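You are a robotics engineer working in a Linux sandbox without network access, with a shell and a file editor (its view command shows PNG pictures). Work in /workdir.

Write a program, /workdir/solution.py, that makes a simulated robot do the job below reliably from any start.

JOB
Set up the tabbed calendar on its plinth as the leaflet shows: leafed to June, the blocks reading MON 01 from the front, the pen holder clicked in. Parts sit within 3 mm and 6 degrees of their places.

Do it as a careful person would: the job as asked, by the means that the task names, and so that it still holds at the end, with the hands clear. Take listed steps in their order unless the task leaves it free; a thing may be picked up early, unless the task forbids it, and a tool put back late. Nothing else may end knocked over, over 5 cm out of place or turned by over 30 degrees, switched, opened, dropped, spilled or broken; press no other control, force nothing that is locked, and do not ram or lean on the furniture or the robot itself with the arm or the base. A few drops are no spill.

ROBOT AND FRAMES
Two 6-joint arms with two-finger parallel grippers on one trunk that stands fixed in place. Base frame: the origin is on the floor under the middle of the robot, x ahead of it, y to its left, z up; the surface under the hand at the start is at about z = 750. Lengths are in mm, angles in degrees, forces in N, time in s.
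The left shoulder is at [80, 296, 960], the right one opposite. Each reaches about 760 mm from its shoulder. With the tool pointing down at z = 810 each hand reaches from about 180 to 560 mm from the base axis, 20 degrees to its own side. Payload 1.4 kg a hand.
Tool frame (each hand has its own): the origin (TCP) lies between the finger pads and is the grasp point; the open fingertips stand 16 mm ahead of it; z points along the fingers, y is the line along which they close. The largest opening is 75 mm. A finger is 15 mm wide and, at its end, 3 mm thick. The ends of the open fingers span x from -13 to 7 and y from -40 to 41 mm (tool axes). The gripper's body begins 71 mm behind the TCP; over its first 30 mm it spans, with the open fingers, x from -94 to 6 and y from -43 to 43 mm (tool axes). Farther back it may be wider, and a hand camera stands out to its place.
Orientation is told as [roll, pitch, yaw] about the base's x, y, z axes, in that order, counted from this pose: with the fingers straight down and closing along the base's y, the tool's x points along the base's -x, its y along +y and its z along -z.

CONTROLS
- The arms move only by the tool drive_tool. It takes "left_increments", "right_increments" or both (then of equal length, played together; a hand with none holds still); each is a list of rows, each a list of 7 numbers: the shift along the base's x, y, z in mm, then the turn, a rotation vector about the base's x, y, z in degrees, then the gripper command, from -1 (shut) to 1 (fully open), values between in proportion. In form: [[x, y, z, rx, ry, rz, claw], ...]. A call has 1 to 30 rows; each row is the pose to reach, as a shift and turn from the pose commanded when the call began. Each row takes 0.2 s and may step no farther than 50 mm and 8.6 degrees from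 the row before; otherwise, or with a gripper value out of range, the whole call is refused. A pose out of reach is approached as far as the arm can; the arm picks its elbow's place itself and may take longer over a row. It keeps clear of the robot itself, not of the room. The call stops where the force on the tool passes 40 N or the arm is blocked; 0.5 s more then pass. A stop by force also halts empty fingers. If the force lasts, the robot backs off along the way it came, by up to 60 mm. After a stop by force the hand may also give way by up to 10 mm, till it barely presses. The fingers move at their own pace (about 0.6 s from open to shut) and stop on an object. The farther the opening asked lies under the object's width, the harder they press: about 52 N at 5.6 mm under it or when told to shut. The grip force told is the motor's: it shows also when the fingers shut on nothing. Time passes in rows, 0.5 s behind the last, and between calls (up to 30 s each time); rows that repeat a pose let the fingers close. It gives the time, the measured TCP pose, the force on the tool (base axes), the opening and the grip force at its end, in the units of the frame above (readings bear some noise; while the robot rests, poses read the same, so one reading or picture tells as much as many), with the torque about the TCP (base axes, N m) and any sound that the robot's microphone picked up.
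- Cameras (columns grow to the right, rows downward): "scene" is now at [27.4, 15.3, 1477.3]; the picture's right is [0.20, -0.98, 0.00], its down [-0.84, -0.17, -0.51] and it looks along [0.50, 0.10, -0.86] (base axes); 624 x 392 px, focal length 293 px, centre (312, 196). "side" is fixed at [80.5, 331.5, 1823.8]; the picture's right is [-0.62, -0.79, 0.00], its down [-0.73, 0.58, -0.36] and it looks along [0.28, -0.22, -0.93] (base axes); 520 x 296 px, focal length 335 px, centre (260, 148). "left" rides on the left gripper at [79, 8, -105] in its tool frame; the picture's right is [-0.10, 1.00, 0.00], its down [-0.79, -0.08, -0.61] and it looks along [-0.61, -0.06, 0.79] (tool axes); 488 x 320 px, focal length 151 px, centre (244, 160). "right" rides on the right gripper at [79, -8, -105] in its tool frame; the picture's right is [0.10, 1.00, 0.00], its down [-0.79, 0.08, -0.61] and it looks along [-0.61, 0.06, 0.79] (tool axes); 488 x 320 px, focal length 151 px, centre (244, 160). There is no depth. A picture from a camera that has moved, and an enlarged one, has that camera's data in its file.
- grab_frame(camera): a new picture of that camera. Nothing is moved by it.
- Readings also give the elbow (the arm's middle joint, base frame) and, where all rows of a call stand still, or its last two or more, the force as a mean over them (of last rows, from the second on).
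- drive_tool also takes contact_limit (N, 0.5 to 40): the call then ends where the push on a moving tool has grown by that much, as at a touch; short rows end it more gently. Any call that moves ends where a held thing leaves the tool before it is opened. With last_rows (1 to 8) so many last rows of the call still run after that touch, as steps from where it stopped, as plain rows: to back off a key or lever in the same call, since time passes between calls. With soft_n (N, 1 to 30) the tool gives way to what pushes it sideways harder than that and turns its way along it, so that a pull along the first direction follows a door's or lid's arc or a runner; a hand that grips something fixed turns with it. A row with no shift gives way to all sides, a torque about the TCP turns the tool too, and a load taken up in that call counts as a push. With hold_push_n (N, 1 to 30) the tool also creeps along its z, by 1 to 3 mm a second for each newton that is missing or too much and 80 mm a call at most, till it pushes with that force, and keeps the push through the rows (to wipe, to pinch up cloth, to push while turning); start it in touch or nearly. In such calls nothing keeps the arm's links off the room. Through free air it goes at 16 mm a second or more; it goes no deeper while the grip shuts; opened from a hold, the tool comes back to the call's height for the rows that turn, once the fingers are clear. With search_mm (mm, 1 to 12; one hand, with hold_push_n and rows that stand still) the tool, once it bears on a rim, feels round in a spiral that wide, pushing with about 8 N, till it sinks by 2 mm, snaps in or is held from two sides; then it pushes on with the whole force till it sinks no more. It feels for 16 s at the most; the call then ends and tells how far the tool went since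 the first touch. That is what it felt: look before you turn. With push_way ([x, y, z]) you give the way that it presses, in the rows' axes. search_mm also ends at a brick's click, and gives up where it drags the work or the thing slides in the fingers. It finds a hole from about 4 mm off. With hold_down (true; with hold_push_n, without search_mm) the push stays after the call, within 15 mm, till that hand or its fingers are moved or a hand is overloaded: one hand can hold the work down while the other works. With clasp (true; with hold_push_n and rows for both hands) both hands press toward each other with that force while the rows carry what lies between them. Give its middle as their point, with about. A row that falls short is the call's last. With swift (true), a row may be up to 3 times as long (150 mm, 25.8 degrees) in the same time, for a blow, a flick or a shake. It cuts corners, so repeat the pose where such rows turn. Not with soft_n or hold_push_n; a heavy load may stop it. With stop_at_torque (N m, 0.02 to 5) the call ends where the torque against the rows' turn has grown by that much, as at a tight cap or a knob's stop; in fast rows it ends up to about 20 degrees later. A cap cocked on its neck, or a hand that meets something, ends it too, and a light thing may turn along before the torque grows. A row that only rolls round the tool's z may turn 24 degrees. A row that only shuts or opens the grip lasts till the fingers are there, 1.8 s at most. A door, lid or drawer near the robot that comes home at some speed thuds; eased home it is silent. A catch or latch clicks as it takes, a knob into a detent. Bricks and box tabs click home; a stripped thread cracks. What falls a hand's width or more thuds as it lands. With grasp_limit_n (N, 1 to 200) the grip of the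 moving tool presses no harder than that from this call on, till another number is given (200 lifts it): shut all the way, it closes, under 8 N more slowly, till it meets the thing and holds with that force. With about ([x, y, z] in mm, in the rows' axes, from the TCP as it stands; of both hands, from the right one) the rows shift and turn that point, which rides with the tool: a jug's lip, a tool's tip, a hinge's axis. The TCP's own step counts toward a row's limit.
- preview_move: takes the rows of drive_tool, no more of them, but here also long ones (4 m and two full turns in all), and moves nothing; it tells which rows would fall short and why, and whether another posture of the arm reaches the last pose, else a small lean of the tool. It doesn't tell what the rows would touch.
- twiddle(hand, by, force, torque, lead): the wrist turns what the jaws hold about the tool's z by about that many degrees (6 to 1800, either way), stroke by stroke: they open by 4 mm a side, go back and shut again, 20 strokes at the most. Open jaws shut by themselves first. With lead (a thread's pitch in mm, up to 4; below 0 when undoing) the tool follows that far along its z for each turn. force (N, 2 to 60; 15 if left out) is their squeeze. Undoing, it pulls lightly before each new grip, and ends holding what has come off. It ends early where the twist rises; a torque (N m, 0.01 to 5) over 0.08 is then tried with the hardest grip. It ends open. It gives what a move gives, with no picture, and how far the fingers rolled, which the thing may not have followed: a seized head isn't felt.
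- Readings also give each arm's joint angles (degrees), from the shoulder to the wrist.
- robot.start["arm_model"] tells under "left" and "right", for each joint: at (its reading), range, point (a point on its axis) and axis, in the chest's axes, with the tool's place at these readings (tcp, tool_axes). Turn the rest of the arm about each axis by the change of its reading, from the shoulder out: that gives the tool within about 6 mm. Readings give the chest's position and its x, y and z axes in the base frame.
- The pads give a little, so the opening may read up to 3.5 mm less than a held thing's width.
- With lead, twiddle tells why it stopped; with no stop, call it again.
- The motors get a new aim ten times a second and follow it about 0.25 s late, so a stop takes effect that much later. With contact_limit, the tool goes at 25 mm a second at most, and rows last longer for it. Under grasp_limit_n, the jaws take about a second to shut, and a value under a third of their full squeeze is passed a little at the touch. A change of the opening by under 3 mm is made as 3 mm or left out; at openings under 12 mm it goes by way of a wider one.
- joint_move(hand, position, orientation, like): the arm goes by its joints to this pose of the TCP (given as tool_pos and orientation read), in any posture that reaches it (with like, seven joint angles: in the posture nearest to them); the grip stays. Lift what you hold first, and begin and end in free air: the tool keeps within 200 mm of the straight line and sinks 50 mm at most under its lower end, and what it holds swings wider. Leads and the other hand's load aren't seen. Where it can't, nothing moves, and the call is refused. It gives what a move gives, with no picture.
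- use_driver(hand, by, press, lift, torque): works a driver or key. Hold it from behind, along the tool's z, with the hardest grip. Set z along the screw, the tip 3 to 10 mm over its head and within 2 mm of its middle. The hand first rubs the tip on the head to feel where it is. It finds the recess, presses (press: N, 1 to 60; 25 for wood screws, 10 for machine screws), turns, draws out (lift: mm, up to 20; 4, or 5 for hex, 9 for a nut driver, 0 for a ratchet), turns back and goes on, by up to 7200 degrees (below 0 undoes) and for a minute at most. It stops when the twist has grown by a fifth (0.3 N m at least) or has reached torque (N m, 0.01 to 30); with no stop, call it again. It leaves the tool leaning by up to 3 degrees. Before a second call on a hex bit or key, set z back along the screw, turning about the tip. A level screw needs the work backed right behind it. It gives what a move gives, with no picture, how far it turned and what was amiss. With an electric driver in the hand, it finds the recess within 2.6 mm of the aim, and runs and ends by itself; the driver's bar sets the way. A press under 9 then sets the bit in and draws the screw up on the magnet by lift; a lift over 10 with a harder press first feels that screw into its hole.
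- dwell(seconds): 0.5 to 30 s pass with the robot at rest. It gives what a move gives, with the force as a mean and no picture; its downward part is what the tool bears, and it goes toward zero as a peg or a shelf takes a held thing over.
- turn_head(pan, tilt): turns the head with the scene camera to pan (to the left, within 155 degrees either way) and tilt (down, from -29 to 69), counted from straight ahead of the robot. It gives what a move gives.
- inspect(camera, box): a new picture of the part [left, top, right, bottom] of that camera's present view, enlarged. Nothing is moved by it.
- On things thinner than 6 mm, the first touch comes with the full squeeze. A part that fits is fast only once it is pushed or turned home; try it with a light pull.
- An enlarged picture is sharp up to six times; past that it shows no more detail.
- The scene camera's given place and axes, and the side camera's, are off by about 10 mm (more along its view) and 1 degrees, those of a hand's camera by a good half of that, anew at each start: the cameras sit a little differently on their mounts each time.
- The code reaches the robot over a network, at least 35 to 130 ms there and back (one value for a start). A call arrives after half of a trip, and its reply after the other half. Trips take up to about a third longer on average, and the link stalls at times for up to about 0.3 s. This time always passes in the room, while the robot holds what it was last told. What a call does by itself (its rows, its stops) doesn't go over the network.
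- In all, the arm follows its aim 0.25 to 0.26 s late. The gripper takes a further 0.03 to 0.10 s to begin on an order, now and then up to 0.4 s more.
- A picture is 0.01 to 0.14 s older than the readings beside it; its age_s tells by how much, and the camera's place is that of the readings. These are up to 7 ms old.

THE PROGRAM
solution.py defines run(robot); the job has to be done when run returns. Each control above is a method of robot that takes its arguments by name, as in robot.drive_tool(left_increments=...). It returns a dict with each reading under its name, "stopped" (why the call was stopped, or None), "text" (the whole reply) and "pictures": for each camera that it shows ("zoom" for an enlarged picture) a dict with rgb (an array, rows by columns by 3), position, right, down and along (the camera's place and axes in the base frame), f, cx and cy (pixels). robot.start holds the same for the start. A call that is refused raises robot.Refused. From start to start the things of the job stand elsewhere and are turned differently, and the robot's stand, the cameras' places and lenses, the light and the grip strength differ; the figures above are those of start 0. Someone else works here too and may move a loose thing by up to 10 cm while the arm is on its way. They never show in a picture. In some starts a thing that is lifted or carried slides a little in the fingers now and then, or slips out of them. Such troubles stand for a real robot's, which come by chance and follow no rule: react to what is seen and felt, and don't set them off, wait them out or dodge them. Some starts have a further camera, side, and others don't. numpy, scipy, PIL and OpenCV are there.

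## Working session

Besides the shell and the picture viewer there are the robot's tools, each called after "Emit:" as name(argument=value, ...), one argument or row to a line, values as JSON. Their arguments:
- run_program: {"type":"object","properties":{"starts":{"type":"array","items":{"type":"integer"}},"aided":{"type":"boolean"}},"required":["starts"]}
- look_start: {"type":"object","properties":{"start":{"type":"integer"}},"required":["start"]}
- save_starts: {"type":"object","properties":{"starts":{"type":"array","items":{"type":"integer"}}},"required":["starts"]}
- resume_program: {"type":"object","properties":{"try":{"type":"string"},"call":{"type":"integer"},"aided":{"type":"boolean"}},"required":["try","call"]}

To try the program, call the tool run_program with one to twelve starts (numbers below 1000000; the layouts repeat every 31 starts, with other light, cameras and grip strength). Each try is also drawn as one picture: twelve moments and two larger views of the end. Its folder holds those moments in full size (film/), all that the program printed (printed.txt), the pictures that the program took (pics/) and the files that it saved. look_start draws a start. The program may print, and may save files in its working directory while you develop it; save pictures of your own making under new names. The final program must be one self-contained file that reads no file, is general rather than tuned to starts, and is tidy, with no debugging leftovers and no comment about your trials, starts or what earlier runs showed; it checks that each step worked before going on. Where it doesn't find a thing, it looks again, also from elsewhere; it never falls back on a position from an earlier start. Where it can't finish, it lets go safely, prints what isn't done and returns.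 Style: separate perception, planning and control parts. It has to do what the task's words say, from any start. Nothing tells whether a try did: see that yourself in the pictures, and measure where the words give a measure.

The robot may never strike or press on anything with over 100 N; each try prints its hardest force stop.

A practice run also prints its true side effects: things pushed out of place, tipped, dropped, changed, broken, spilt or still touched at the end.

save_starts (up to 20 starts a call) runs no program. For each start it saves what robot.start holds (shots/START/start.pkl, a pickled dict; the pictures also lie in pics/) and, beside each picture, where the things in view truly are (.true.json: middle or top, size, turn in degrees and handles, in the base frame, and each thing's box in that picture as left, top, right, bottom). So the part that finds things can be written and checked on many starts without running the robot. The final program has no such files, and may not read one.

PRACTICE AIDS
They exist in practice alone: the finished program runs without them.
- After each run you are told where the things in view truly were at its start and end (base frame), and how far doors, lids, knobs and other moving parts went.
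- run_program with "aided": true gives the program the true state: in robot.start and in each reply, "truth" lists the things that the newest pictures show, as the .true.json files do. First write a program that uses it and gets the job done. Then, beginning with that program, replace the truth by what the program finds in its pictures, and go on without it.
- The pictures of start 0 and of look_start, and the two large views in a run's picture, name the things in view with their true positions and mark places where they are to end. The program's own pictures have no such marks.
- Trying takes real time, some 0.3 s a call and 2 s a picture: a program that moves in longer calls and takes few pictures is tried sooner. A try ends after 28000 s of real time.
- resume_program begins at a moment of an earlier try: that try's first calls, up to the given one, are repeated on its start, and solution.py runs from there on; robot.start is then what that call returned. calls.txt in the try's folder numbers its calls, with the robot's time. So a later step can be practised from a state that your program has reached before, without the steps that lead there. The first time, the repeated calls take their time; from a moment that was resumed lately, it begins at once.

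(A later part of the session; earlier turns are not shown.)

```bash
cd /workdir && cat src/parts.py src/arms.py
```

```text
from vision import *
# ======================================================================
# The parts: their sizes, and edge models of them
# ======================================================================
PAD_TOP = 755.0
PLINTH_TOP = 773.0

# Plinth frame: origin in the middle of its top, x to its right, y to its back.
PLINTH_LOW, PLINTH_HIGH = np.array([-162.5, -90, -18]), np.array([162.5, 90, 0])
PLINTH_CORNERS = box_corners(PLINTH_LOW, PLINTH_HIGH)
RECESS_DEPTH = 5.0
GROOVES = np.array([[-17.6, -8.1, 0], [-17.6, 72.0, 0]])
GROOVE_SIZE = np.array([268.8, 11.6])
POCKETS = {"weekday": np.array([-79.6, -62.4, 0]), "white": np.array([-22.7, -62.4, 0]),
           "red": np.array([18.3, -62.4, 0])}
HOLE = np.array([134.1, -53.4, 0])

# Block frames: origin in the middle, z up; the weekday block reads MON from -y.
BLOCK_SIZES = {"weekday": np.array([62.0, 30, 30]), "white": np.full(3, 30.0), "red": np.full(3, 30.0)}

# Calendar frame: origin in the middle of the ring axis, x to the right, y from foot to rings,
# z out of the front page.
HALF_WIDTH, FOOT, PAGE_FOOT = 109.0, -171.4, -138.5
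TAB_END, TAB_PITCH, TAB_HEIGHT = 133.0, 21.43, 20.1
EAR_END, EAR_TOP = 128.5, -144.5
FRONT_FACE, BACK_FACE = -1.8, -7.0
HINGE, SPREAD = np.array([0, -8, -4.4]), 28.0
CALENDAR_BOX = ([-TAB_END, FOOT, BACK_FACE], [TAB_END, 7, 5])
BACK_BOARD_BOX = ([-TAB_END, FOOT - HINGE[1], -8], [TAB_END, 0, 1])
BACK_BOARD = offset(*HINGE) @ pose(rx(SPREAD))
STANDING = offset(*GROOVES[0] - RECESS_DEPTH * Z) @ pose(rx(90 - SPREAD / 2)) @ offset(0, -FOOT, 3)
TENT_CORNERS = np.r_[box_corners(*CALENDAR_BOX), transform(BACK_BOARD, box_corners(*BACK_BOARD_BOX))]
JUNE = 5
TAB_COLOURS = np.array([[48, 98, 175], [118, 68, 160], [52, 142, 92],
                        [205, 168, 42], [215, 105, 52], [178, 48, 55]], float)

# Holder, pen and rack frames: origin in the middle of the underside, z up.
SHAPES = {"plinth": [(PLINTH_LOW, PLINTH_HIGH)], "calendar": [CALENDAR_BOX],
          "riser": [([-80, -140, -45], [80, -25, BACK_FACE - 1])],
          "rack": [([-55, -25, 0], [55, 25, 34])],
          "holder": [([-12, -12, 0], [12, 12, 14]), ([-9, -9, 14], [9, 9, 56])],
          "pen": [([-5, -5, 0], [5, 5, 134])],
          **{name: [(-size / 2, size / 2)] for name, size in BLOCK_SIZES.items()}}

WOOD_TINT = unit([1, -1, 0])
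BOARD_TINT = unit([-1, -0.2, 1.2])


def chroma(colour):
    return unit(colour - np.mean(colour, -1, keepdims=True))


def add_recess(edges, centre, size):
    """The rim of a rectangular recess, and the foot of each wall that can be seen."""
    corners = centre + np.array([[-1, -1, 0], [1, -1, 0], [1, 1, 0], [-1, 1, 0]]) * np.r_[size, 0] / 2
    for k, wall in enumerate((Y, -X, -Y, X)):
        a, b = corners[k], corners[(k + 1) % 4]
        sunk = 2.2 * wall - 4.7 * Z
        edges.line(a, b, (Z, wall), wall - Z, DARKER, trim=1.5)
        edges.line(a, b, (Z, -wall), wall, DARKER, trim=1.5)
        edges.line(a + sunk, b + sunk, (wall - 0.15 * Z, (size[1 - k % 2] - 2) * Z - 5 * wall), Z, DARKER, trim=2.5)


def plinth_edges():
    edges = Edges(14).box(PLINTH_LOW, PLINTH_HIGH, WOOD_TINT, crease=DARKER)
    for groove in GROOVES:
        add_recess(edges, groove, GROOVE_SIZE)
    for name, pocket in POCKETS.items():
        add_recess(edges, pocket, BLOCK_SIZES[name][:2] + [3.5, 4.2])
    return edges.ring(HOLE - 0.8 * Z, 5.5, DARKER, count=10)


def tab_corners(month):
    """The corners of a month's tab (January is 0) while its leaf lies on the front board."""
    side = 1 - 2 * (month % 2)
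    low = PAGE_FOOT + month // 2 * TAB_PITCH
    corners = np.array([[HALF_WIDTH, low, 0], [TAB_END, low, 0],
                        [TAB_END, low + TAB_HEIGHT, 0], [HALF_WIDTH, low + TAB_HEIGHT, 0]]) * [side, 1, 1]
    corners[:, 2] = 1 + (3.7 - 0.42 * month) * corners[:, 1] / PAGE_FOOT
    return corners


def calendar_edges(first_month=0):
    """The front of the calendar, with the leaves from this month on."""
    edges = Edges(15)
    span = np.array([-X, X]) * HALF_WIDTH
    edges.line(*span + [0, FOOT, FRONT_FACE], (Z, Y), Y, BOARD_TINT)
    edges.line(*span + [0, FOOT, FRONT_FACE], (Z, -Y), Y, BOARD_TINT)
    if first_month == 0:
        edges.rim(span + Z, Z, -Y, LIGHTER)
        edges.rim(span + [0, -74.7, 3.0], Z, Y, LIGHTER)
        edges.rim([[-100, -99.6, 3.7], [-3, -99.6, 3.7]], Z, -Y, LIGHTER)
        edges.rim([[1, -86.0, 3.3], [105, -86.0, 3.3]], Z, -Y, LIGHTER)
    for month in range(first_month, 12):
        corners = tab_corners(month)
        for k in range(4):
            a, b = corners[k], corners[(k + 1) % 4]
            edges.rim([a, b], Z, unit(corners.mean(0) - (a + b) / 2), chroma(TAB_COLOURS[month % 6]))
    return edges


# Tool frame. The outline of the finger on the +y side, with y counted from its pad.
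FINGER_INNER = np.array([[-10.3, 0.8, 13.8], [-18.0, 0.8, 5.8], [-24.5, 0.8, -3.2],
                         [-31.6, 0.8, -15.2], [-39.3, 0.8, -27.2], [-43.0, 0.8, -33.2]])
FINGER_OUTER = np.array([[4.4, 2.5, 14.8], [4.4, 4.0, 6.8], [4.3, 5.9, -3.2], [4.6, 7.5, -13.2],
                         [4.9, 11.5, -23.2], [4.8, 15.8, -33.2], [4.7, 20.1, -43.2]])
FINGER_HULL = np.array([[5, 0, 16], [-11, 0, 16], [5, 3, 16], [5, 8, -13], [5, 28, -60],
                        [5, 0, -60], [-25, 0, -3], [-60, 0, -58], [-60, 28, -60]], float)
FINGERTIP = np.array([-3.0, 0, 16])


def finger_points(points, side, opening):
    return (points + [0, opening / 2, 0]) * [1, side, 1]


def finger_edges(opening):
    edges = Edges(6)
    for side in (1, -1):
        edges.rim(finger_points(FINGER_INNER, side, opening), [3, 0, -4], side * Y, DARKER, trim=0.3)
        edges.rim(finger_points(FINGER_OUTER, side, opening), [3, 0, -4], -side * Y, DARKER, trim=0.3)
    return edges


PLINTH_EDGES = plinth_edges()
CALENDAR_EDGES = [calendar_edges(month) for month in range(JUNE + 1)]
from parts import *
# ======================================================================
# Control: kinematics, and a hand that makes up for friction and offsets
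# ======================================================================
ROW_MM, ROW_DEGREES = 44.0, 7.6
FULL_OPENING = 75.0
FINE = (0.7, 0.7, 1.0, 1.0, 1.0, 0.7)


class Chain:
    """The kinematics of one arm."""

    MOVING = [0, 1, 3, 4, 5, 6]

    def __init__(self, model, chest):
        self.rest = np.array(model["at"])[self.MOVING]
        self.low, self.high = np.array(model["range"])[self.MOVING].T
        self.points = transform(chest, np.array(model["point"])[self.MOVING])
        self.axes = unit(np.array(model["axis"])[self.MOVING] @ chest[:3, :3].T)
        self.tool = chest @ pose(nearest_rotation(np.array(model["tool_axes"]).T), model["tcp"])
        self.skews = np.cross(np.eye(3), self.axes[:, None])
        self.squares = self.skews @ self.skews

    def links(self, joints):
        """The tool's pose, and a point on each joint's axis with that axis."""
        angles = np.radians(joints - self.rest)[:, None, None]
        turns = np.eye(3) + np.sin(angles) * self.skews + (1 - np.cos(angles)) * self.squares
        rotation, shift, points, axes = np.eye(3), np.zeros(3), np.zeros((6, 3)), np.zeros((6, 3))
        for k in range(6):
            points[k], axes[k] = rotation @ self.points[k] + shift, rotation @ self.axes[k]
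            rotation = rotation @ turns[k]
            shift = points[k] - rotation @ self.points[k]
        return pose(rotation, shift) @ self.tool, points, axes

    def forward(self, joints):
        return self.links(joints)[0]

    def jacobian(self, joints, point):
        """How a point that rides on the tool shifts and turns for a degree of each joint."""
        _, points, axes = self.links(joints)
        return np.r_[np.radians(np.cross(axes, point - points)).T, axes.T]

    def solve(self, goal, seed):
        """The joint angles nearest to this pose, and by how many mm they miss it."""
        joints = np.array(seed, float)
        for _ in range(30):
            tool, points, axes = self.links(joints)
            miss = difference(goal, tool) * [1, 1, 1, 3, 3, 3]
            if length(miss) < 0.02:
                break
            slope = np.r_[np.radians(np.cross(axes, tool[:3, 3] - points)).T, 3 * axes.T]
            step = np.linalg.solve(slope.T @ slope + 0.02 * np.eye(6), slope.T @ miss)
            moved = np.clip(joints + step * min(1, 25 / np.abs(step).max()), self.low, self.high)
            if length(moved - joints) < 0.002:
                break
            joints = moved
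        return joints, length(miss)

    def room(self, joints):
        """Degrees to the nearest end of a joint's range."""
        return float(np.minimum(joints - self.low, self.high - joints).min())


class Link:
    """The robot and its newest readings."""

    def __init__(self, robot):
        self.robot = robot
        self.readings = dict(robot.start)

    def call(self, control, **arguments):
        reply = getattr(self.robot, control)(**arguments)
        self.readings.update(reply)
        return reply

    def picture(self, camera, box=None):
        if box is None:
            return self.call("grab_frame", camera=camera)["pictures"][camera]
        return self.call("inspect", camera=camera, box=[int(edge) for edge in box])["pictures"]["zoom"]


class Hand:
    """One arm. Poses are true ones: the motors' readings corrected by the offsets learnt so far."""

    DEAD_BAND = np.array([0.33, 0.75, 0.6, 0.45, 0.45, 0.55])
    RIPPLE = np.array([0.07, 0.15, 0.15, 0.14, 0.14, 0.15])
    POSE_NOISE = np.array([1.5, 1.5, 1.5, 0.3, 0.3, 0.3])
    OFFSET_DOUBT = np.array([1.2, 0.7, 0.8, 3.5, 2.5, 3.5, 18, 14, 8])

    def __init__(self, link, name):
        self.link, self.name = link, name
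        readings = link.readings
        chest = pose(nearest_rotation(np.array(readings["chest axes"]).T), readings["chest position"])
        self.chain = Chain(readings["arm_model"][name], chest)
        self.aim = self.motor_pose()
        self.claw = float(np.clip(2 * self.opening / FULL_OPENING - 1, -1, 1))
        self.leads = np.array([-self.DEAD_BAND, self.DEAD_BAND])
        self.offsets, self.offset_spread = np.zeros(9), np.diag(self.OFFSET_DOUBT ** 2)
        self.halted = None

    def reading(self, key):
        return np.array(self.link.readings[f"{self.name}_{key}"], float)

    @property
    def opening(self):
        return float(self.reading("gripper_width"))

    def motor_pose(self):
        rotation = Rotation.from_euler("xyz", self.reading("orientation"), degrees=True).as_matrix()
        return pose(rotation @ TOOL_DOWN, self.reading("tool_pos"))

    @property
    def joints(self):
        return self.chain.solve(self.motor_pose(), self.reading("joint angles")[Chain.MOVING])[0]

    def pose_at(self, joints):
        return shifted(self.chain.forward(joints + self.offsets[:6]), self.offsets[6:])

    @property
    def pose(self):
        return self.pose_at(self.joints)

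    def joints_for(self, goal, seed=None):
        """The motor angles for a true pose, or None if it is out of reach."""
        goal = shifted(goal, -self.offsets[6:])
        for start in (seed, self.chain.rest):
            if start is not None:
                joints, miss = self.chain.solve(goal, start)
                if miss < 0.5:
                    return joints - self.offsets[:6]
        return None

    def room_at(self, goal):
        joints = self.joints_for(goal)
        return -90.0 if joints is None else self.chain.room(joints)

    def offset_slope(self, joints, point):
        return np.c_[self.chain.jacobian(joints, point - self.offsets[6:]), np.eye(6, 3)]

    def spread_at(self, joints, point):
        """The covariance of the pose of a point that rides on the tool."""
        slope = self.offset_slope(joints, point)
        return slope @ self.offset_spread @ slope.T + np.diag(np.square(self.POSE_NOISE))

    def doubt_at(self, point):
        """How far off a thing at this point may seem to the hand: three shifts and three turns."""
        return np.sqrt(np.diag(self.spread_at(self.joints, point))) + np.repeat([2.5, 0.7], 3)

    def learn_offsets(self, seen, known):
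        """Corrects the offsets from the pose at which a part with a known pose was seen."""
        joints, tool = self.joints, self.pose
        slope = self.offset_slope(joints, place_of(tool))
        gain = self.offset_spread @ slope.T @ np.linalg.inv(self.spread_at(joints, place_of(tool)))
        self.offsets += gain @ difference(known @ inverse(seen) @ tool, tool)
        self.offset_spread -= gain @ slope @ self.offset_spread

    def send(self, aims, **options):
        """Drives the motors through these poses. Tells whether the last one was commanded."""
        rows, self.halted = [], None
        for aim in aims:
            before = rows[-1] if rows else self.aim
            step = difference(aim, before)
            count = int(max(length(step[:3]) / 49, length(step[3:]) / 8.4)) + 1
            rows += [nudged(before, step * (k + 1) / count) for k in range(count)]
        for first in range(0, len(rows), 18):
            part = rows[first:first + 18]
            increments = [[*map(float, difference(row, self.aim)), self.claw] for row in part]
            reply = self.link.call("drive_tool", **{f"{self.name}_increments": increments}, **options)
            self.halted = reply["stopped"] or next((key for key in reply if "out of reach" in key), None)
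            self.aim = self.motor_pose() if self.halted else part[-1]
            if self.halted:
                return False
        return True

    def follow(self, path, learn=True, **options):
        """Takes the joints along a path, each commanded ahead by the lead that its friction needs."""
        at, aims = self.joints, []
        for joints in path:
            way = np.clip((joints - at) / 0.08, -1, 1)
            lead = self.leads.mean(0) + way * (self.leads[1] - self.leads[0]) / 2
            aims.append(self.chain.forward(np.clip(joints + lead, self.chain.low + 0.3, self.chain.high - 0.3)))
            at = joints
        done = self.send(aims, **options)
        if done and learn:
            miss = np.clip((at - self.joints) * np.abs(way), -6, 6)
            own = np.clip(miss, -0.3, 0.3)
            self.leads += miss - own + 0.2 * own
            self.leads[(way > 0).astype(int), np.arange(6)] += 0.35 * own
            half = np.clip((self.leads[1] - self.leads[0]) / 2, 0.5 * self.DEAD_BAND, 1.8 * self.DEAD_BAND)
            self.leads = self.leads.mean(0) + [-half, half]
        return done

    def path_through(self, poses, pace=1.0):
        """Joint angles along straight lines through these poses, or None if one is out of reach."""
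        path, before = [self.joints], self.pose
        for goal in poses:
            step = difference(goal, before)
            count = int(max(length(step[:3]) / ROW_MM, length(step[3:]) / ROW_DEGREES) / pace) + 1
            for k in range(count):
                path.append(self.joints_for(nudged(before, step * (k + 1) / count), path[-1]))
                if path[-1] is None:
                    return None
            before = goal
        return path[1:]

    def path_over(self, stops, pace=1.0):
        """Joint angles along straight lines in joint space, eased at the ends of each."""
        path = [self.joints]
        for end in stops:
            start = path[-1]
            knots = [self.chain.forward(joints) for joints in np.linspace(start, end, 9)]
            steps = np.array([difference(b, a) for a, b in zip(knots, knots[1:])])
            rows = 8 * max(np.linalg.norm(steps[:, :3], axis=1).max() / ROW_MM,
                           np.linalg.norm(steps[:, 3:], axis=1).max() / ROW_DEGREES) / pace
            speeds = np.r_[0.5, np.ones(int(rows)), 0.5]
            path += [start + (end - start) * share for share in np.cumsum(speeds) / speeds.sum()]
        return path[1:]

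    def glide(self, *poses, pace=1.0, **options):
        path = self.path_through(poses, pace)
        return path is not None and self.follow(path, **options)

    def swing(self, goal, pace=1.0, **options):
        end = self.joints_for(goal, self.joints)
        return end is not None and self.follow(self.path_over([end], pace), **options)

    def settle(self, goal, point=None, within=FINE, tries=7):
        """Brings a point of the tool frame to its place, moving only the joints that help.

        within gives the error to put up with: three shifts and three turns, in the base axes.
        """
        carried = offset(*(FINGERTIP if point is None else point))
        weights = 1 / np.array(within, float)
        for attempt in range(tries + 1):
            joints = self.joints
            at = self.pose_at(joints) @ carried
            miss = difference(goal @ carried, at) * weights
            if np.abs(miss).max() < 1 or attempt == tries:
                break
            if np.abs(miss).max() > 8:
                moved = self.glide(goal, pace=0.4)
            else:
                slope = self.chain.jacobian(joints, place_of(at) - self.offsets[6:]) * weights[:, None]
                moved = self.follow([joints + self.steadiest_step(slope, miss)])
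            if not moved:
                return False
        return bool(np.abs(miss).max() < 2)

    def steadiest_step(self, slope, miss):
        """The joint step that leaves the least error, given that each joint moved adds its ripple."""
        ripple = (slope ** 2).sum(0) * self.RIPPLE ** 2
        options = []
        for used in list(itertools.product((0.0, 1.0), repeat=6))[1:]:
            part = slope * used
            step = np.linalg.solve(part.T @ part + 0.01 * np.eye(6), part.T @ miss)
            options.append((length(miss - part @ step) ** 2 + ripple @ used, step))
        return min(options, key=lambda option: option[0])[1]

    def lean(self, shift, rows=1):
        """Commands the hand that much farther, so that it presses on what it touches."""
        return self.send([shifted(self.aim, np.multiply(shift, (k + 1) / rows)) for k in range(rows)])

    def open_to(self, opening, **options):
        self.claw = float(np.clip(2 * opening / FULL_OPENING - 1, -1, 1))
        return self.send([self.aim], **options)
```

```bash
cd /workdir && cat src/eyes.py src/room.py src/plans.py
```

```text
from arms import *
# ======================================================================
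# Perception: the cameras
# ======================================================================


def given_camera(picture):
    axes = np.column_stack([picture["right"], picture["down"], picture["along"]])
    return pose(nearest_rotation(axes), picture["position"])


class Camera:
    """A camera whose pose is kept more exactly than its pictures tell."""

    def __init__(self, link, name):
        self.link, self.name = link, name
        self.lens = link.robot.start["pictures"][name]
        self.pose = given_camera(self.lens)

    def scale_at(self, point):
        return View(self.lens, self.pose).scale_at(point)

    def look(self, points=None, margin=6):
        """A new view; with points, one enlarged on them."""
        camera, box = self.pose, None
        if points is not None:
            whole = View(self.lens, camera)
            pixels = whole.project(points)
            low, high = (np.clip(corner, 0, whole.size) for corner in (pixels.min(0) - margin, pixels.max(0) + margin))
            half = np.maximum(high - low, whole.size / 6) / 2
            middle = np.clip((low + high) / 2, half, whole.size - half)
            box = np.r_[middle - half, middle + half] if (2 * half < 0.9 * whole.size).all() else None
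        return View(self.link.picture(self.name, box), camera)


class HandCamera(Camera):
    """The camera on a hand. Its place on the hand is measured on the outline of the fingers."""

    def __init__(self, hand):
        self.link, self.name, self.hand = hand.link, hand.name, hand
        self.lens = self.link.robot.start["pictures"][self.name]
        self.mount = inverse(hand.motor_pose()) @ given_camera(self.lens)

    @property
    def pose(self):
        return self.hand.pose @ self.mount

    def aimed(self, rotation, target, distance, above=24.0):
        """The pose of a hand turned like this that shows a target so many degrees above its fingers."""
        sight = rotation @ self.mount[:3, :3] @ rx(above) @ Z
        return pose(rotation, target - distance * sight - rotation @ place_of(self.mount))

    def measure_mount(self):
        """Tells whether the fingers stood out well enough."""
        eye = offset(*place_of(self.mount))
        model = Edges().add(finger_edges(self.hand.opening), inverse(eye))
        view = Camera.look(self, transform(self.hand.pose @ eye, model.ends[:, 0]), margin=18)
        view.camera = self.mount
        fit = locate(view, model, eye, (5, 4, 5, 0.4, 0.4, 0.4), enough=0.85)
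        if fit.support > 0.75:
            self.mount = eye @ inverse(fit.frame) @ self.mount
        return fit.support > 0.75

    def look(self, points=None, margin=6):
        view = super().look(points, margin)
        tool = self.hand.pose
        for side in (1, -1):
            view.hide(transform(tool, finger_points(FINGER_HULL, side, self.hand.opening)), 2)
        view.hide(transform(tool, box_corners([-60, -50, -90], [14, 50, -56])), 2)
        return view
from eyes import *
# ======================================================================
# Planning: what stands in the way, and routes round it
# ======================================================================
FINGER_SECTIONS = ((15, -10, 3), (6, -18, 4), (-3, -25, 6), (-14, -32, 8), (-25, -39, 12),
                   (-36, -47, 17), (-48, -62, 22))


def surface_balls(low, high, spacing):
    """Points on the faces of a box, as balls without a radius."""
    low, high = np.array(low, float), np.array(high, float)
    axes = [np.linspace(a, b, int(np.ceil((b - a) / spacing)) + 1) for a, b in zip(low, high)]
    points = np.array(list(itertools.product(*axes)))
    points = points[((points == low) | (points == high)).any(1)]
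    return np.c_[points, np.zeros(len(points))]


def rod_balls(a, b, radius, count):
    return np.c_[np.linspace(a, b, count), np.full(count, radius)]


def moved_balls(frame, balls):
    return np.c_[transform(frame, balls[:, :3]), balls[:, 3]]


def gap_between(some, others):
    return (cdist(some[:, :3], others[:, :3]) - some[:, 3:] - others[:, 3]).min()


FINGER_BALLS = np.concatenate([surface_balls([low, 0, z], [5, thick, z], 14) for z, low, thick in FINGER_SECTIONS])
PALM_BALLS = np.r_[surface_balls([-94, -43, -101], [6, 43, -60], 15),
                   rod_balls([-44, 0, -110], [-44, 0, -190], 31, 5)]


class Room:
    """Named groups of boxes that an arm has to keep clear of."""

    def __init__(self):
        self.groups = {}

    def add(self, name, frame, *boxes):
        self.groups.setdefault(name, []).extend(
            (frame @ offset(*np.add(low, high) / 2), np.subtract(high, low) / 2) for low, high in boxes)

    def put(self, name, frame, *boxes):
        self.remove(name)
        self.add(name, frame, *boxes)

    def remove(self, *names):
        for name in names:
            self.groups.pop(name, None)

    def gaps(self, balls, ignore=()):
        """For each group, how near these balls (x, y, z, radius) come to it."""
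        gaps = {}
        for name, boxes in self.groups.items():
            for frame, half in boxes if name not in ignore else ():
                beyond = np.abs((balls[:, :3] - frame[:3, 3]) @ frame[:3, :3]) - half
                apart = np.sqrt(np.square(np.maximum(beyond, 0)).sum(1)) + np.minimum(beyond.max(1), 0)
                gaps[name] = min(gaps.get(name, np.inf), (apart - balls[:, 3]).min())
        return gaps


class Pilot:
    """Plans one arm's moves so that it, and what it holds, keep clear of the room and the other arm."""

    def __init__(self, hand, camera, room):
        self.hand, self.camera, self.room = hand, camera, room
        self.other = None
        self.load = np.zeros((0, 4))

    def tool_balls(self, opening):
        eye = place_of(self.camera.mount)
        finger = FINGER_BALLS + [0, opening / 2, 0, 0]
        return np.r_[self.load, finger, finger * [1, -1, 1, 1], PALM_BALLS,
                     rod_balls([-15, 0, -125], eye, 9, 8), [[*eye, 19]] * 3]

    def arm_balls(self, joints):
        """The tool's pose, and balls that cover the arm down to its wrist."""
        tool, points, axes = self.hand.chain.links(joints + self.hand.offsets[:6])
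        elbow, wrist, heel = points[2], points[3], transform(tool, [-44, 0, -166])
        outward = unit(points[4] - heel)
        balls = np.r_[rod_balls(points[1], elbow, 45, 5), rod_balls(elbow, wrist, 44, 7),
                      rod_balls(wrist, wrist + 70 * outward, 36, 3), rod_balls(heel, heel + 72 * outward, 34, 4)]
        shift = self.hand.offsets[6:]
        return shifted(tool, shift), balls + [*shift, 0]

    def gaps(self, joints, opening=None, ignore=()):
        tool, arm = self.arm_balls(joints)
        fingers = self.tool_balls(self.hand.opening if opening is None else opening)
        balls = np.r_[moved_balls(tool, fingers), arm[5:]]
        gaps = self.room.gaps(balls, ignore)
        gaps["upper arm"] = gap_between(arm[:5], balls[:len(fingers)]) - 8
        if "other arm" not in ignore:
            gaps["other arm"] = gap_between(self.other.balls(), balls[::-3]) - 10
        return gaps

    def balls(self):
        """A rough cover of the whole arm as it stands."""
        tool, arm = self.arm_balls(self.hand.joints)
        return np.r_[arm, moved_balls(tool, self.tool_balls(self.hand.opening)[::-4])]

    def clearance(self, joints, opening=None, ignore=()):
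        return min(self.gaps(joints, opening, ignore).values())

    def merit(self, poses, opening=None, ignore=(), spare=12.0, gap=15.0):
        """How well the arm can take these poses: 1 with all the joint range and room asked for, under 0 if not."""
        joints, worst = None, 1.0
        for goal in poses:
            joints = self.hand.joints_for(goal, joints)
            if joints is None:
                return -9.0
            worst = min(worst, (self.hand.chain.room(joints) - 3) / spare,
                        (self.clearance(joints, opening, ignore) - 2) / gap)
            if worst < 0:
                break
        return worst

    def best(self, options, poses_of=lambda goal: [goal], **terms):
        """The first of the options with full merit, else the one with the most; None if none will do."""
        chosen, most = None, 0.0
        for option in options:
            merit = self.merit(poses_of(option), **terms)
            if merit > most:
                chosen, most = option, merit
            if most >= 1:
                break
        return chosen

    def viewpoint(self, target, eyes):
        """A free pose with the camera at one of these places, and the target just clear of the fingers."""
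        options = []
        for eye in eyes:
            cameras = [pose(axes_from(target - eye, 0.01 * X - Z) @ rz(roll) @ rx(-26), eye) for roll in range(0, 360, 15)]
            options += sorted((camera @ inverse(self.camera.mount) for camera in cameras), key=self.hand.room_at)[:-7:-1]
        return self.best(options, spare=15, gap=28)

    def stretch_is_clear(self, start, end, needs, ignore):
        """Whether a straight joint move keeps a gap that grows from what is needed at its ends."""
        count = int(np.abs(end - start).max() / 3) + 2
        for share in sorted(np.linspace(0, 1, count + 1)[1:-1], key=lambda each: abs(each - 0.5)):
            need = min(needs[0] + 2 * share * count, needs[1] + 2 * (1 - share) * count, 22)
            if self.clearance(start + (end - start) * share, ignore=ignore) < need:
                return False
        return True

    def route(self, goal, ignore=()):
        """Joint angles to pass through on a free way to this pose, or None."""
        start = self.hand.joints
        end = self.hand.joints_for(goal, start)
        if end is None:
            return None
        first, last = (min(self.clearance(joints, ignore=ignore), 22) - 4 for joints in (start, end))
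        if self.stretch_is_clear(start, end, (first, last), ignore):
            return [end]
        for stops in self.detours(start, end):
            knots, needs = [start, *stops, end], [first] + [22] * len(stops) + [last]
            if all(self.hand.chain.room(stop) > 3 and self.clearance(stop, ignore=ignore) > 22 for stop in stops) \
                    and all(self.stretch_is_clear(*knots[k:k + 2], needs[k:k + 2], ignore) for k in range(len(stops) + 1)):
                return knots[1:]
        return None

    def detours(self, start, end):
        """Lists of stops between two postures, the shorter ways first."""
        chance = np.random.default_rng(0)
        for size in np.linspace(0.2, 1.0, 9):
            for count in (1, 2) * 12:
                stops = []
                for share in [chance.uniform(0.1, 0.9)] if count == 1 else [0.1, 0.9]:
                    joints = start + (end - start) * share
                    tool = self.hand.pose_at(joints)
                    away = size * (chance.normal([-50, 0, 140], 60) - 60 * tool[:3, 2])
                    stops.append(self.hand.chain.solve(shifted(tool, away), joints)[0])
                yield stops

    def go(self, goal, pace=1.0, ignore=()):
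        """Takes the hand to this pose through free air. Tells whether it got there."""
        stops = None if goal is None else self.route(goal, ignore)
        return stops is not None and self.hand.follow(self.hand.path_over(stops, pace))
from room import *
# ======================================================================
# Planning: where things stand, and how the hands take and move them
# ======================================================================


class Layout(Room):
    """The poses of the things on the desk, kept together with the room that they take up."""

    def __init__(self):
        super().__init__()
        self.poses = {}
        self.put("robot", np.eye(4), ([-200, -433, 791], [168, 433, 858]), ([-100, -50, 0], [50, 50, 1600]),
                 ([7, 247, 850], [113, 353, 1003]), ([7, -353, 850], [113, -247, 1003]))

    def __getitem__(self, name):
        return self.poses[name]

    def note(self, name, frame):
        self.poses[name] = frame
        self.put(name, frame, *SHAPES[name])

    def note_pad(self, frame):
        """Also closes the desk round the pad: the leaflet behind it, and the odds and ends beside it."""
        self.poses["pad"] = frame
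        self.put("desk", frame, ([-1500, -900, -700], [1500, 900, 0]))
        self.put("surroundings", frame, ([-1500, 205, 0], [1500, 900, 40]), ([500, -170, 0], [1500, 900, 45]),
                 ([-900, -70, 0], [-650, 900, 325]))
        self.put("leaflet", frame @ offset(0, 175, -5) @ pose(rx(-25)), ([-170, 0, 0], [330, 200, 340]))

    def note_standing(self, frame):
        self.note("calendar", frame)
        self.add("calendar", frame @ BACK_BOARD, BACK_BOARD_BOX)


def balls_of(name, grip, spacing=20):
    """A thing as balls in the tool frame, when the tool has this pose in the thing's frame."""
    return moved_balls(inverse(grip), np.concatenate([surface_balls(*box, spacing) for box in SHAPES[name]]))


def tip_at(rotation, place):
    return pose(rotation, place - rotation @ FINGERTIP)


FOOT_OPENING = 50.0
FOOT_POSTURES = [(slant, dip) for dip in (30, 35) for slant in (32, 40, 24)]


def foot_grip(slant, dip=0.0):
    """The left hand on the calendar's lower edge, coming so many degrees from its left and from above."""
    return tip_at(rz(25 - slant) @ rx(-dip) @ rz(-25) @ axes_from(Y, -Z), np.array([-80, FOOT + 19, -4.4]))


def foot_approach(slant, dip):
    """From the front, till the lower finger is under the edge that overhangs the riser; then up."""
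    under = shifted(foot_grip(slant, dip), [0, -6, -23.5]) @ offset(y=-FOOT_OPENING / 2)
    return [shifted(under, way * rz(-slant) @ Y + up * Z) for way, up in ((-50, 60), (-36, 0), (0, 0), (15, 60), (15, 145))]


def ring_grip(x=10.0, y=-2.0, z=-1.0, slant=50.0, lean=35.0):
    """The right hand on the calendar's rings, coming from the right; x, y and z place its fingertips."""
    return tip_at(rx(lean) @ rz(-slant) @ axes_from(-Y, Z), np.array([x, y, z]))


RING_LOOKS = (ring_grip(20, -50, -3, 15, 85) @ offset(z=-150), ring_grip(125, -60, 85))
RING_APPROACH = (ring_grip(50, 35, 60), ring_grip(30, 40, 20), ring_grip(10, 25))


def handover_poses():
    """Poses of the calendar in which the left hand may offer it."""
    for roll, height, y, x, yaw in itertools.product((20, 35), (960, 1000), (50, 0, 100), (460, 420, 380), (-130, -140, -120)):
        yield pose(rz(yaw) @ ry(roll), [x, y, height]) @ offset(y=85)


def leaf_pose(month, posture, angle, beside=0.0):
    """The shut fingers behind a month's tab, in the standing calendar's frame, with its leaf at this angle."""
    side = 1 - 2 * (month % 2)
    yaw, pitch = (np.interp(angle, (5, 80), ends) for ends in zip(posture, (30, 15)))
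    rotation = STANDING[:3, :3].T @ axes_from(rz(-side * yaw) @ ry(-side * pitch) @ X * -side, side * Z)
    touch = [np.interp(angle, (0, 50, 90, 166), values)
             for values in ((4.5, 4.5, -22, -23), (0, 5 * side, 5 * side, 0), (-4, -4, -2, -2))]
    tab = rx(-angle) @ [side * (TAB_END - 1 + beside), tab_corners(month)[:, 1].mean(), 2]
    return pose(rotation, tab - rotation @ touch)


def leaf_stroke(month, posture):
    """The hand's poses for turning one leaf: ready, beside the tab, behind it, over the top and away."""
    behind = np.degrees(10 / tab_corners(month)[:, 1].mean())
    steps = [(22, 45), (behind, 28), *((angle, 0) for angle in np.r_[behind, 4:198:8]), (180, 45)]
    return [leaf_pose(month, posture, *step) for step in steps]


LEAF_POSTURES = [(yaw, pitch) for pitch in (22, 29, 36) for yaw in (35, 45, 25, 15)]


def rib_grip(way, lean):
    """A fingertip in each of the plinth's grooves."""
    depth = RECESS_DEPTH - 8 * np.sin(np.radians(abs(lean)))
    return tip_at(ry(lean) @ rz(way) @ TOOL_DOWN, GROOVES.mean(0) * Y - depth * Z)


RIB_GRIPS = [rib_grip(way, lean) for lean in (0, 9, -9, 16, -16) for way in (0, 180)]


def plinth_ways(layout):
    """Ways to turn the plinth toward the robot, as lists of its poses; the fuller turns come first.

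    It is turned where it stands if there is room, else drawn from under the calendar and turned in the air.
    """
    start, pad = layout["plinth"], layout["pad"]
    body = balls_of("plinth", np.eye(4))
    askew = abs(wrap(yaw_of(start) - yaw_of(pad)))

    def free(frames):
        return all(min(layout.gaps(moved_balls(frame, body), ("plinth", "desk")).values()) > 6 for frame in frames)

    def raised(frame):
        """Up, and toward the robot where nothing stands in the way."""
        rises = ([shifted(frame, share * (62 * Z - back * pad[:3, 1])) for share in (0.1, 0.4, 0.7, 1)] for back in (35, 15, 0))
        return next(filter(free, rises), [None])[-1]

    slides = (shifted(start, right * pad[:3, 0]) for right in range(0, 70, 10))
    slid = next((frame for frame in slides if raised(frame) is not None), None)
    rise = None if slid is None else [shifted(start, 6 * Z), shifted(slid, 6 * Z), raised(slid)]
    for short, y, x, sign in itertools.product((0, 5, 20, 45, 80), (25, 5, -15, -40), (37, 15, 60), (1, -1)):
        end = pad @ pose(rz(sign * short), [x, y, PLINTH_TOP - PAD_TOP])
        if short < askew - 4 and free([end]):
            low = [shifted(nudged(start, share * difference(end, start)), 6 * Z) for share in np.linspace(0, 1, 7)]
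            if free(low[1:]):
                yield [*low, end]
            angle, above = wrap(yaw_of(end) - yaw_of(start)), raised(end)
            for whole in (angle, angle - 360 * np.sign(angle)) if rise and above is not None else ():
                turning = [pose(rz(yaw_of(start) + part), transform(pad, [35, min(y - 25, -15), 80])) for part in np.linspace(0, whole, 9)]
                yield [*rise, *turning, above, shifted(end, 6 * Z), end]


def seating_error(calendar):
    """How far (mm) the calendar's feet are from their places at the worst, given its pose in the plinth's frame."""
    feet = np.array([[x, FOOT, -3] for x in (-70, 70)] + [transform(BACK_BOARD, [0, FOOT - HINGE[1], -3])])
    return float(np.abs(transform(calendar, feet) - transform(STANDING, feet)).max())
```

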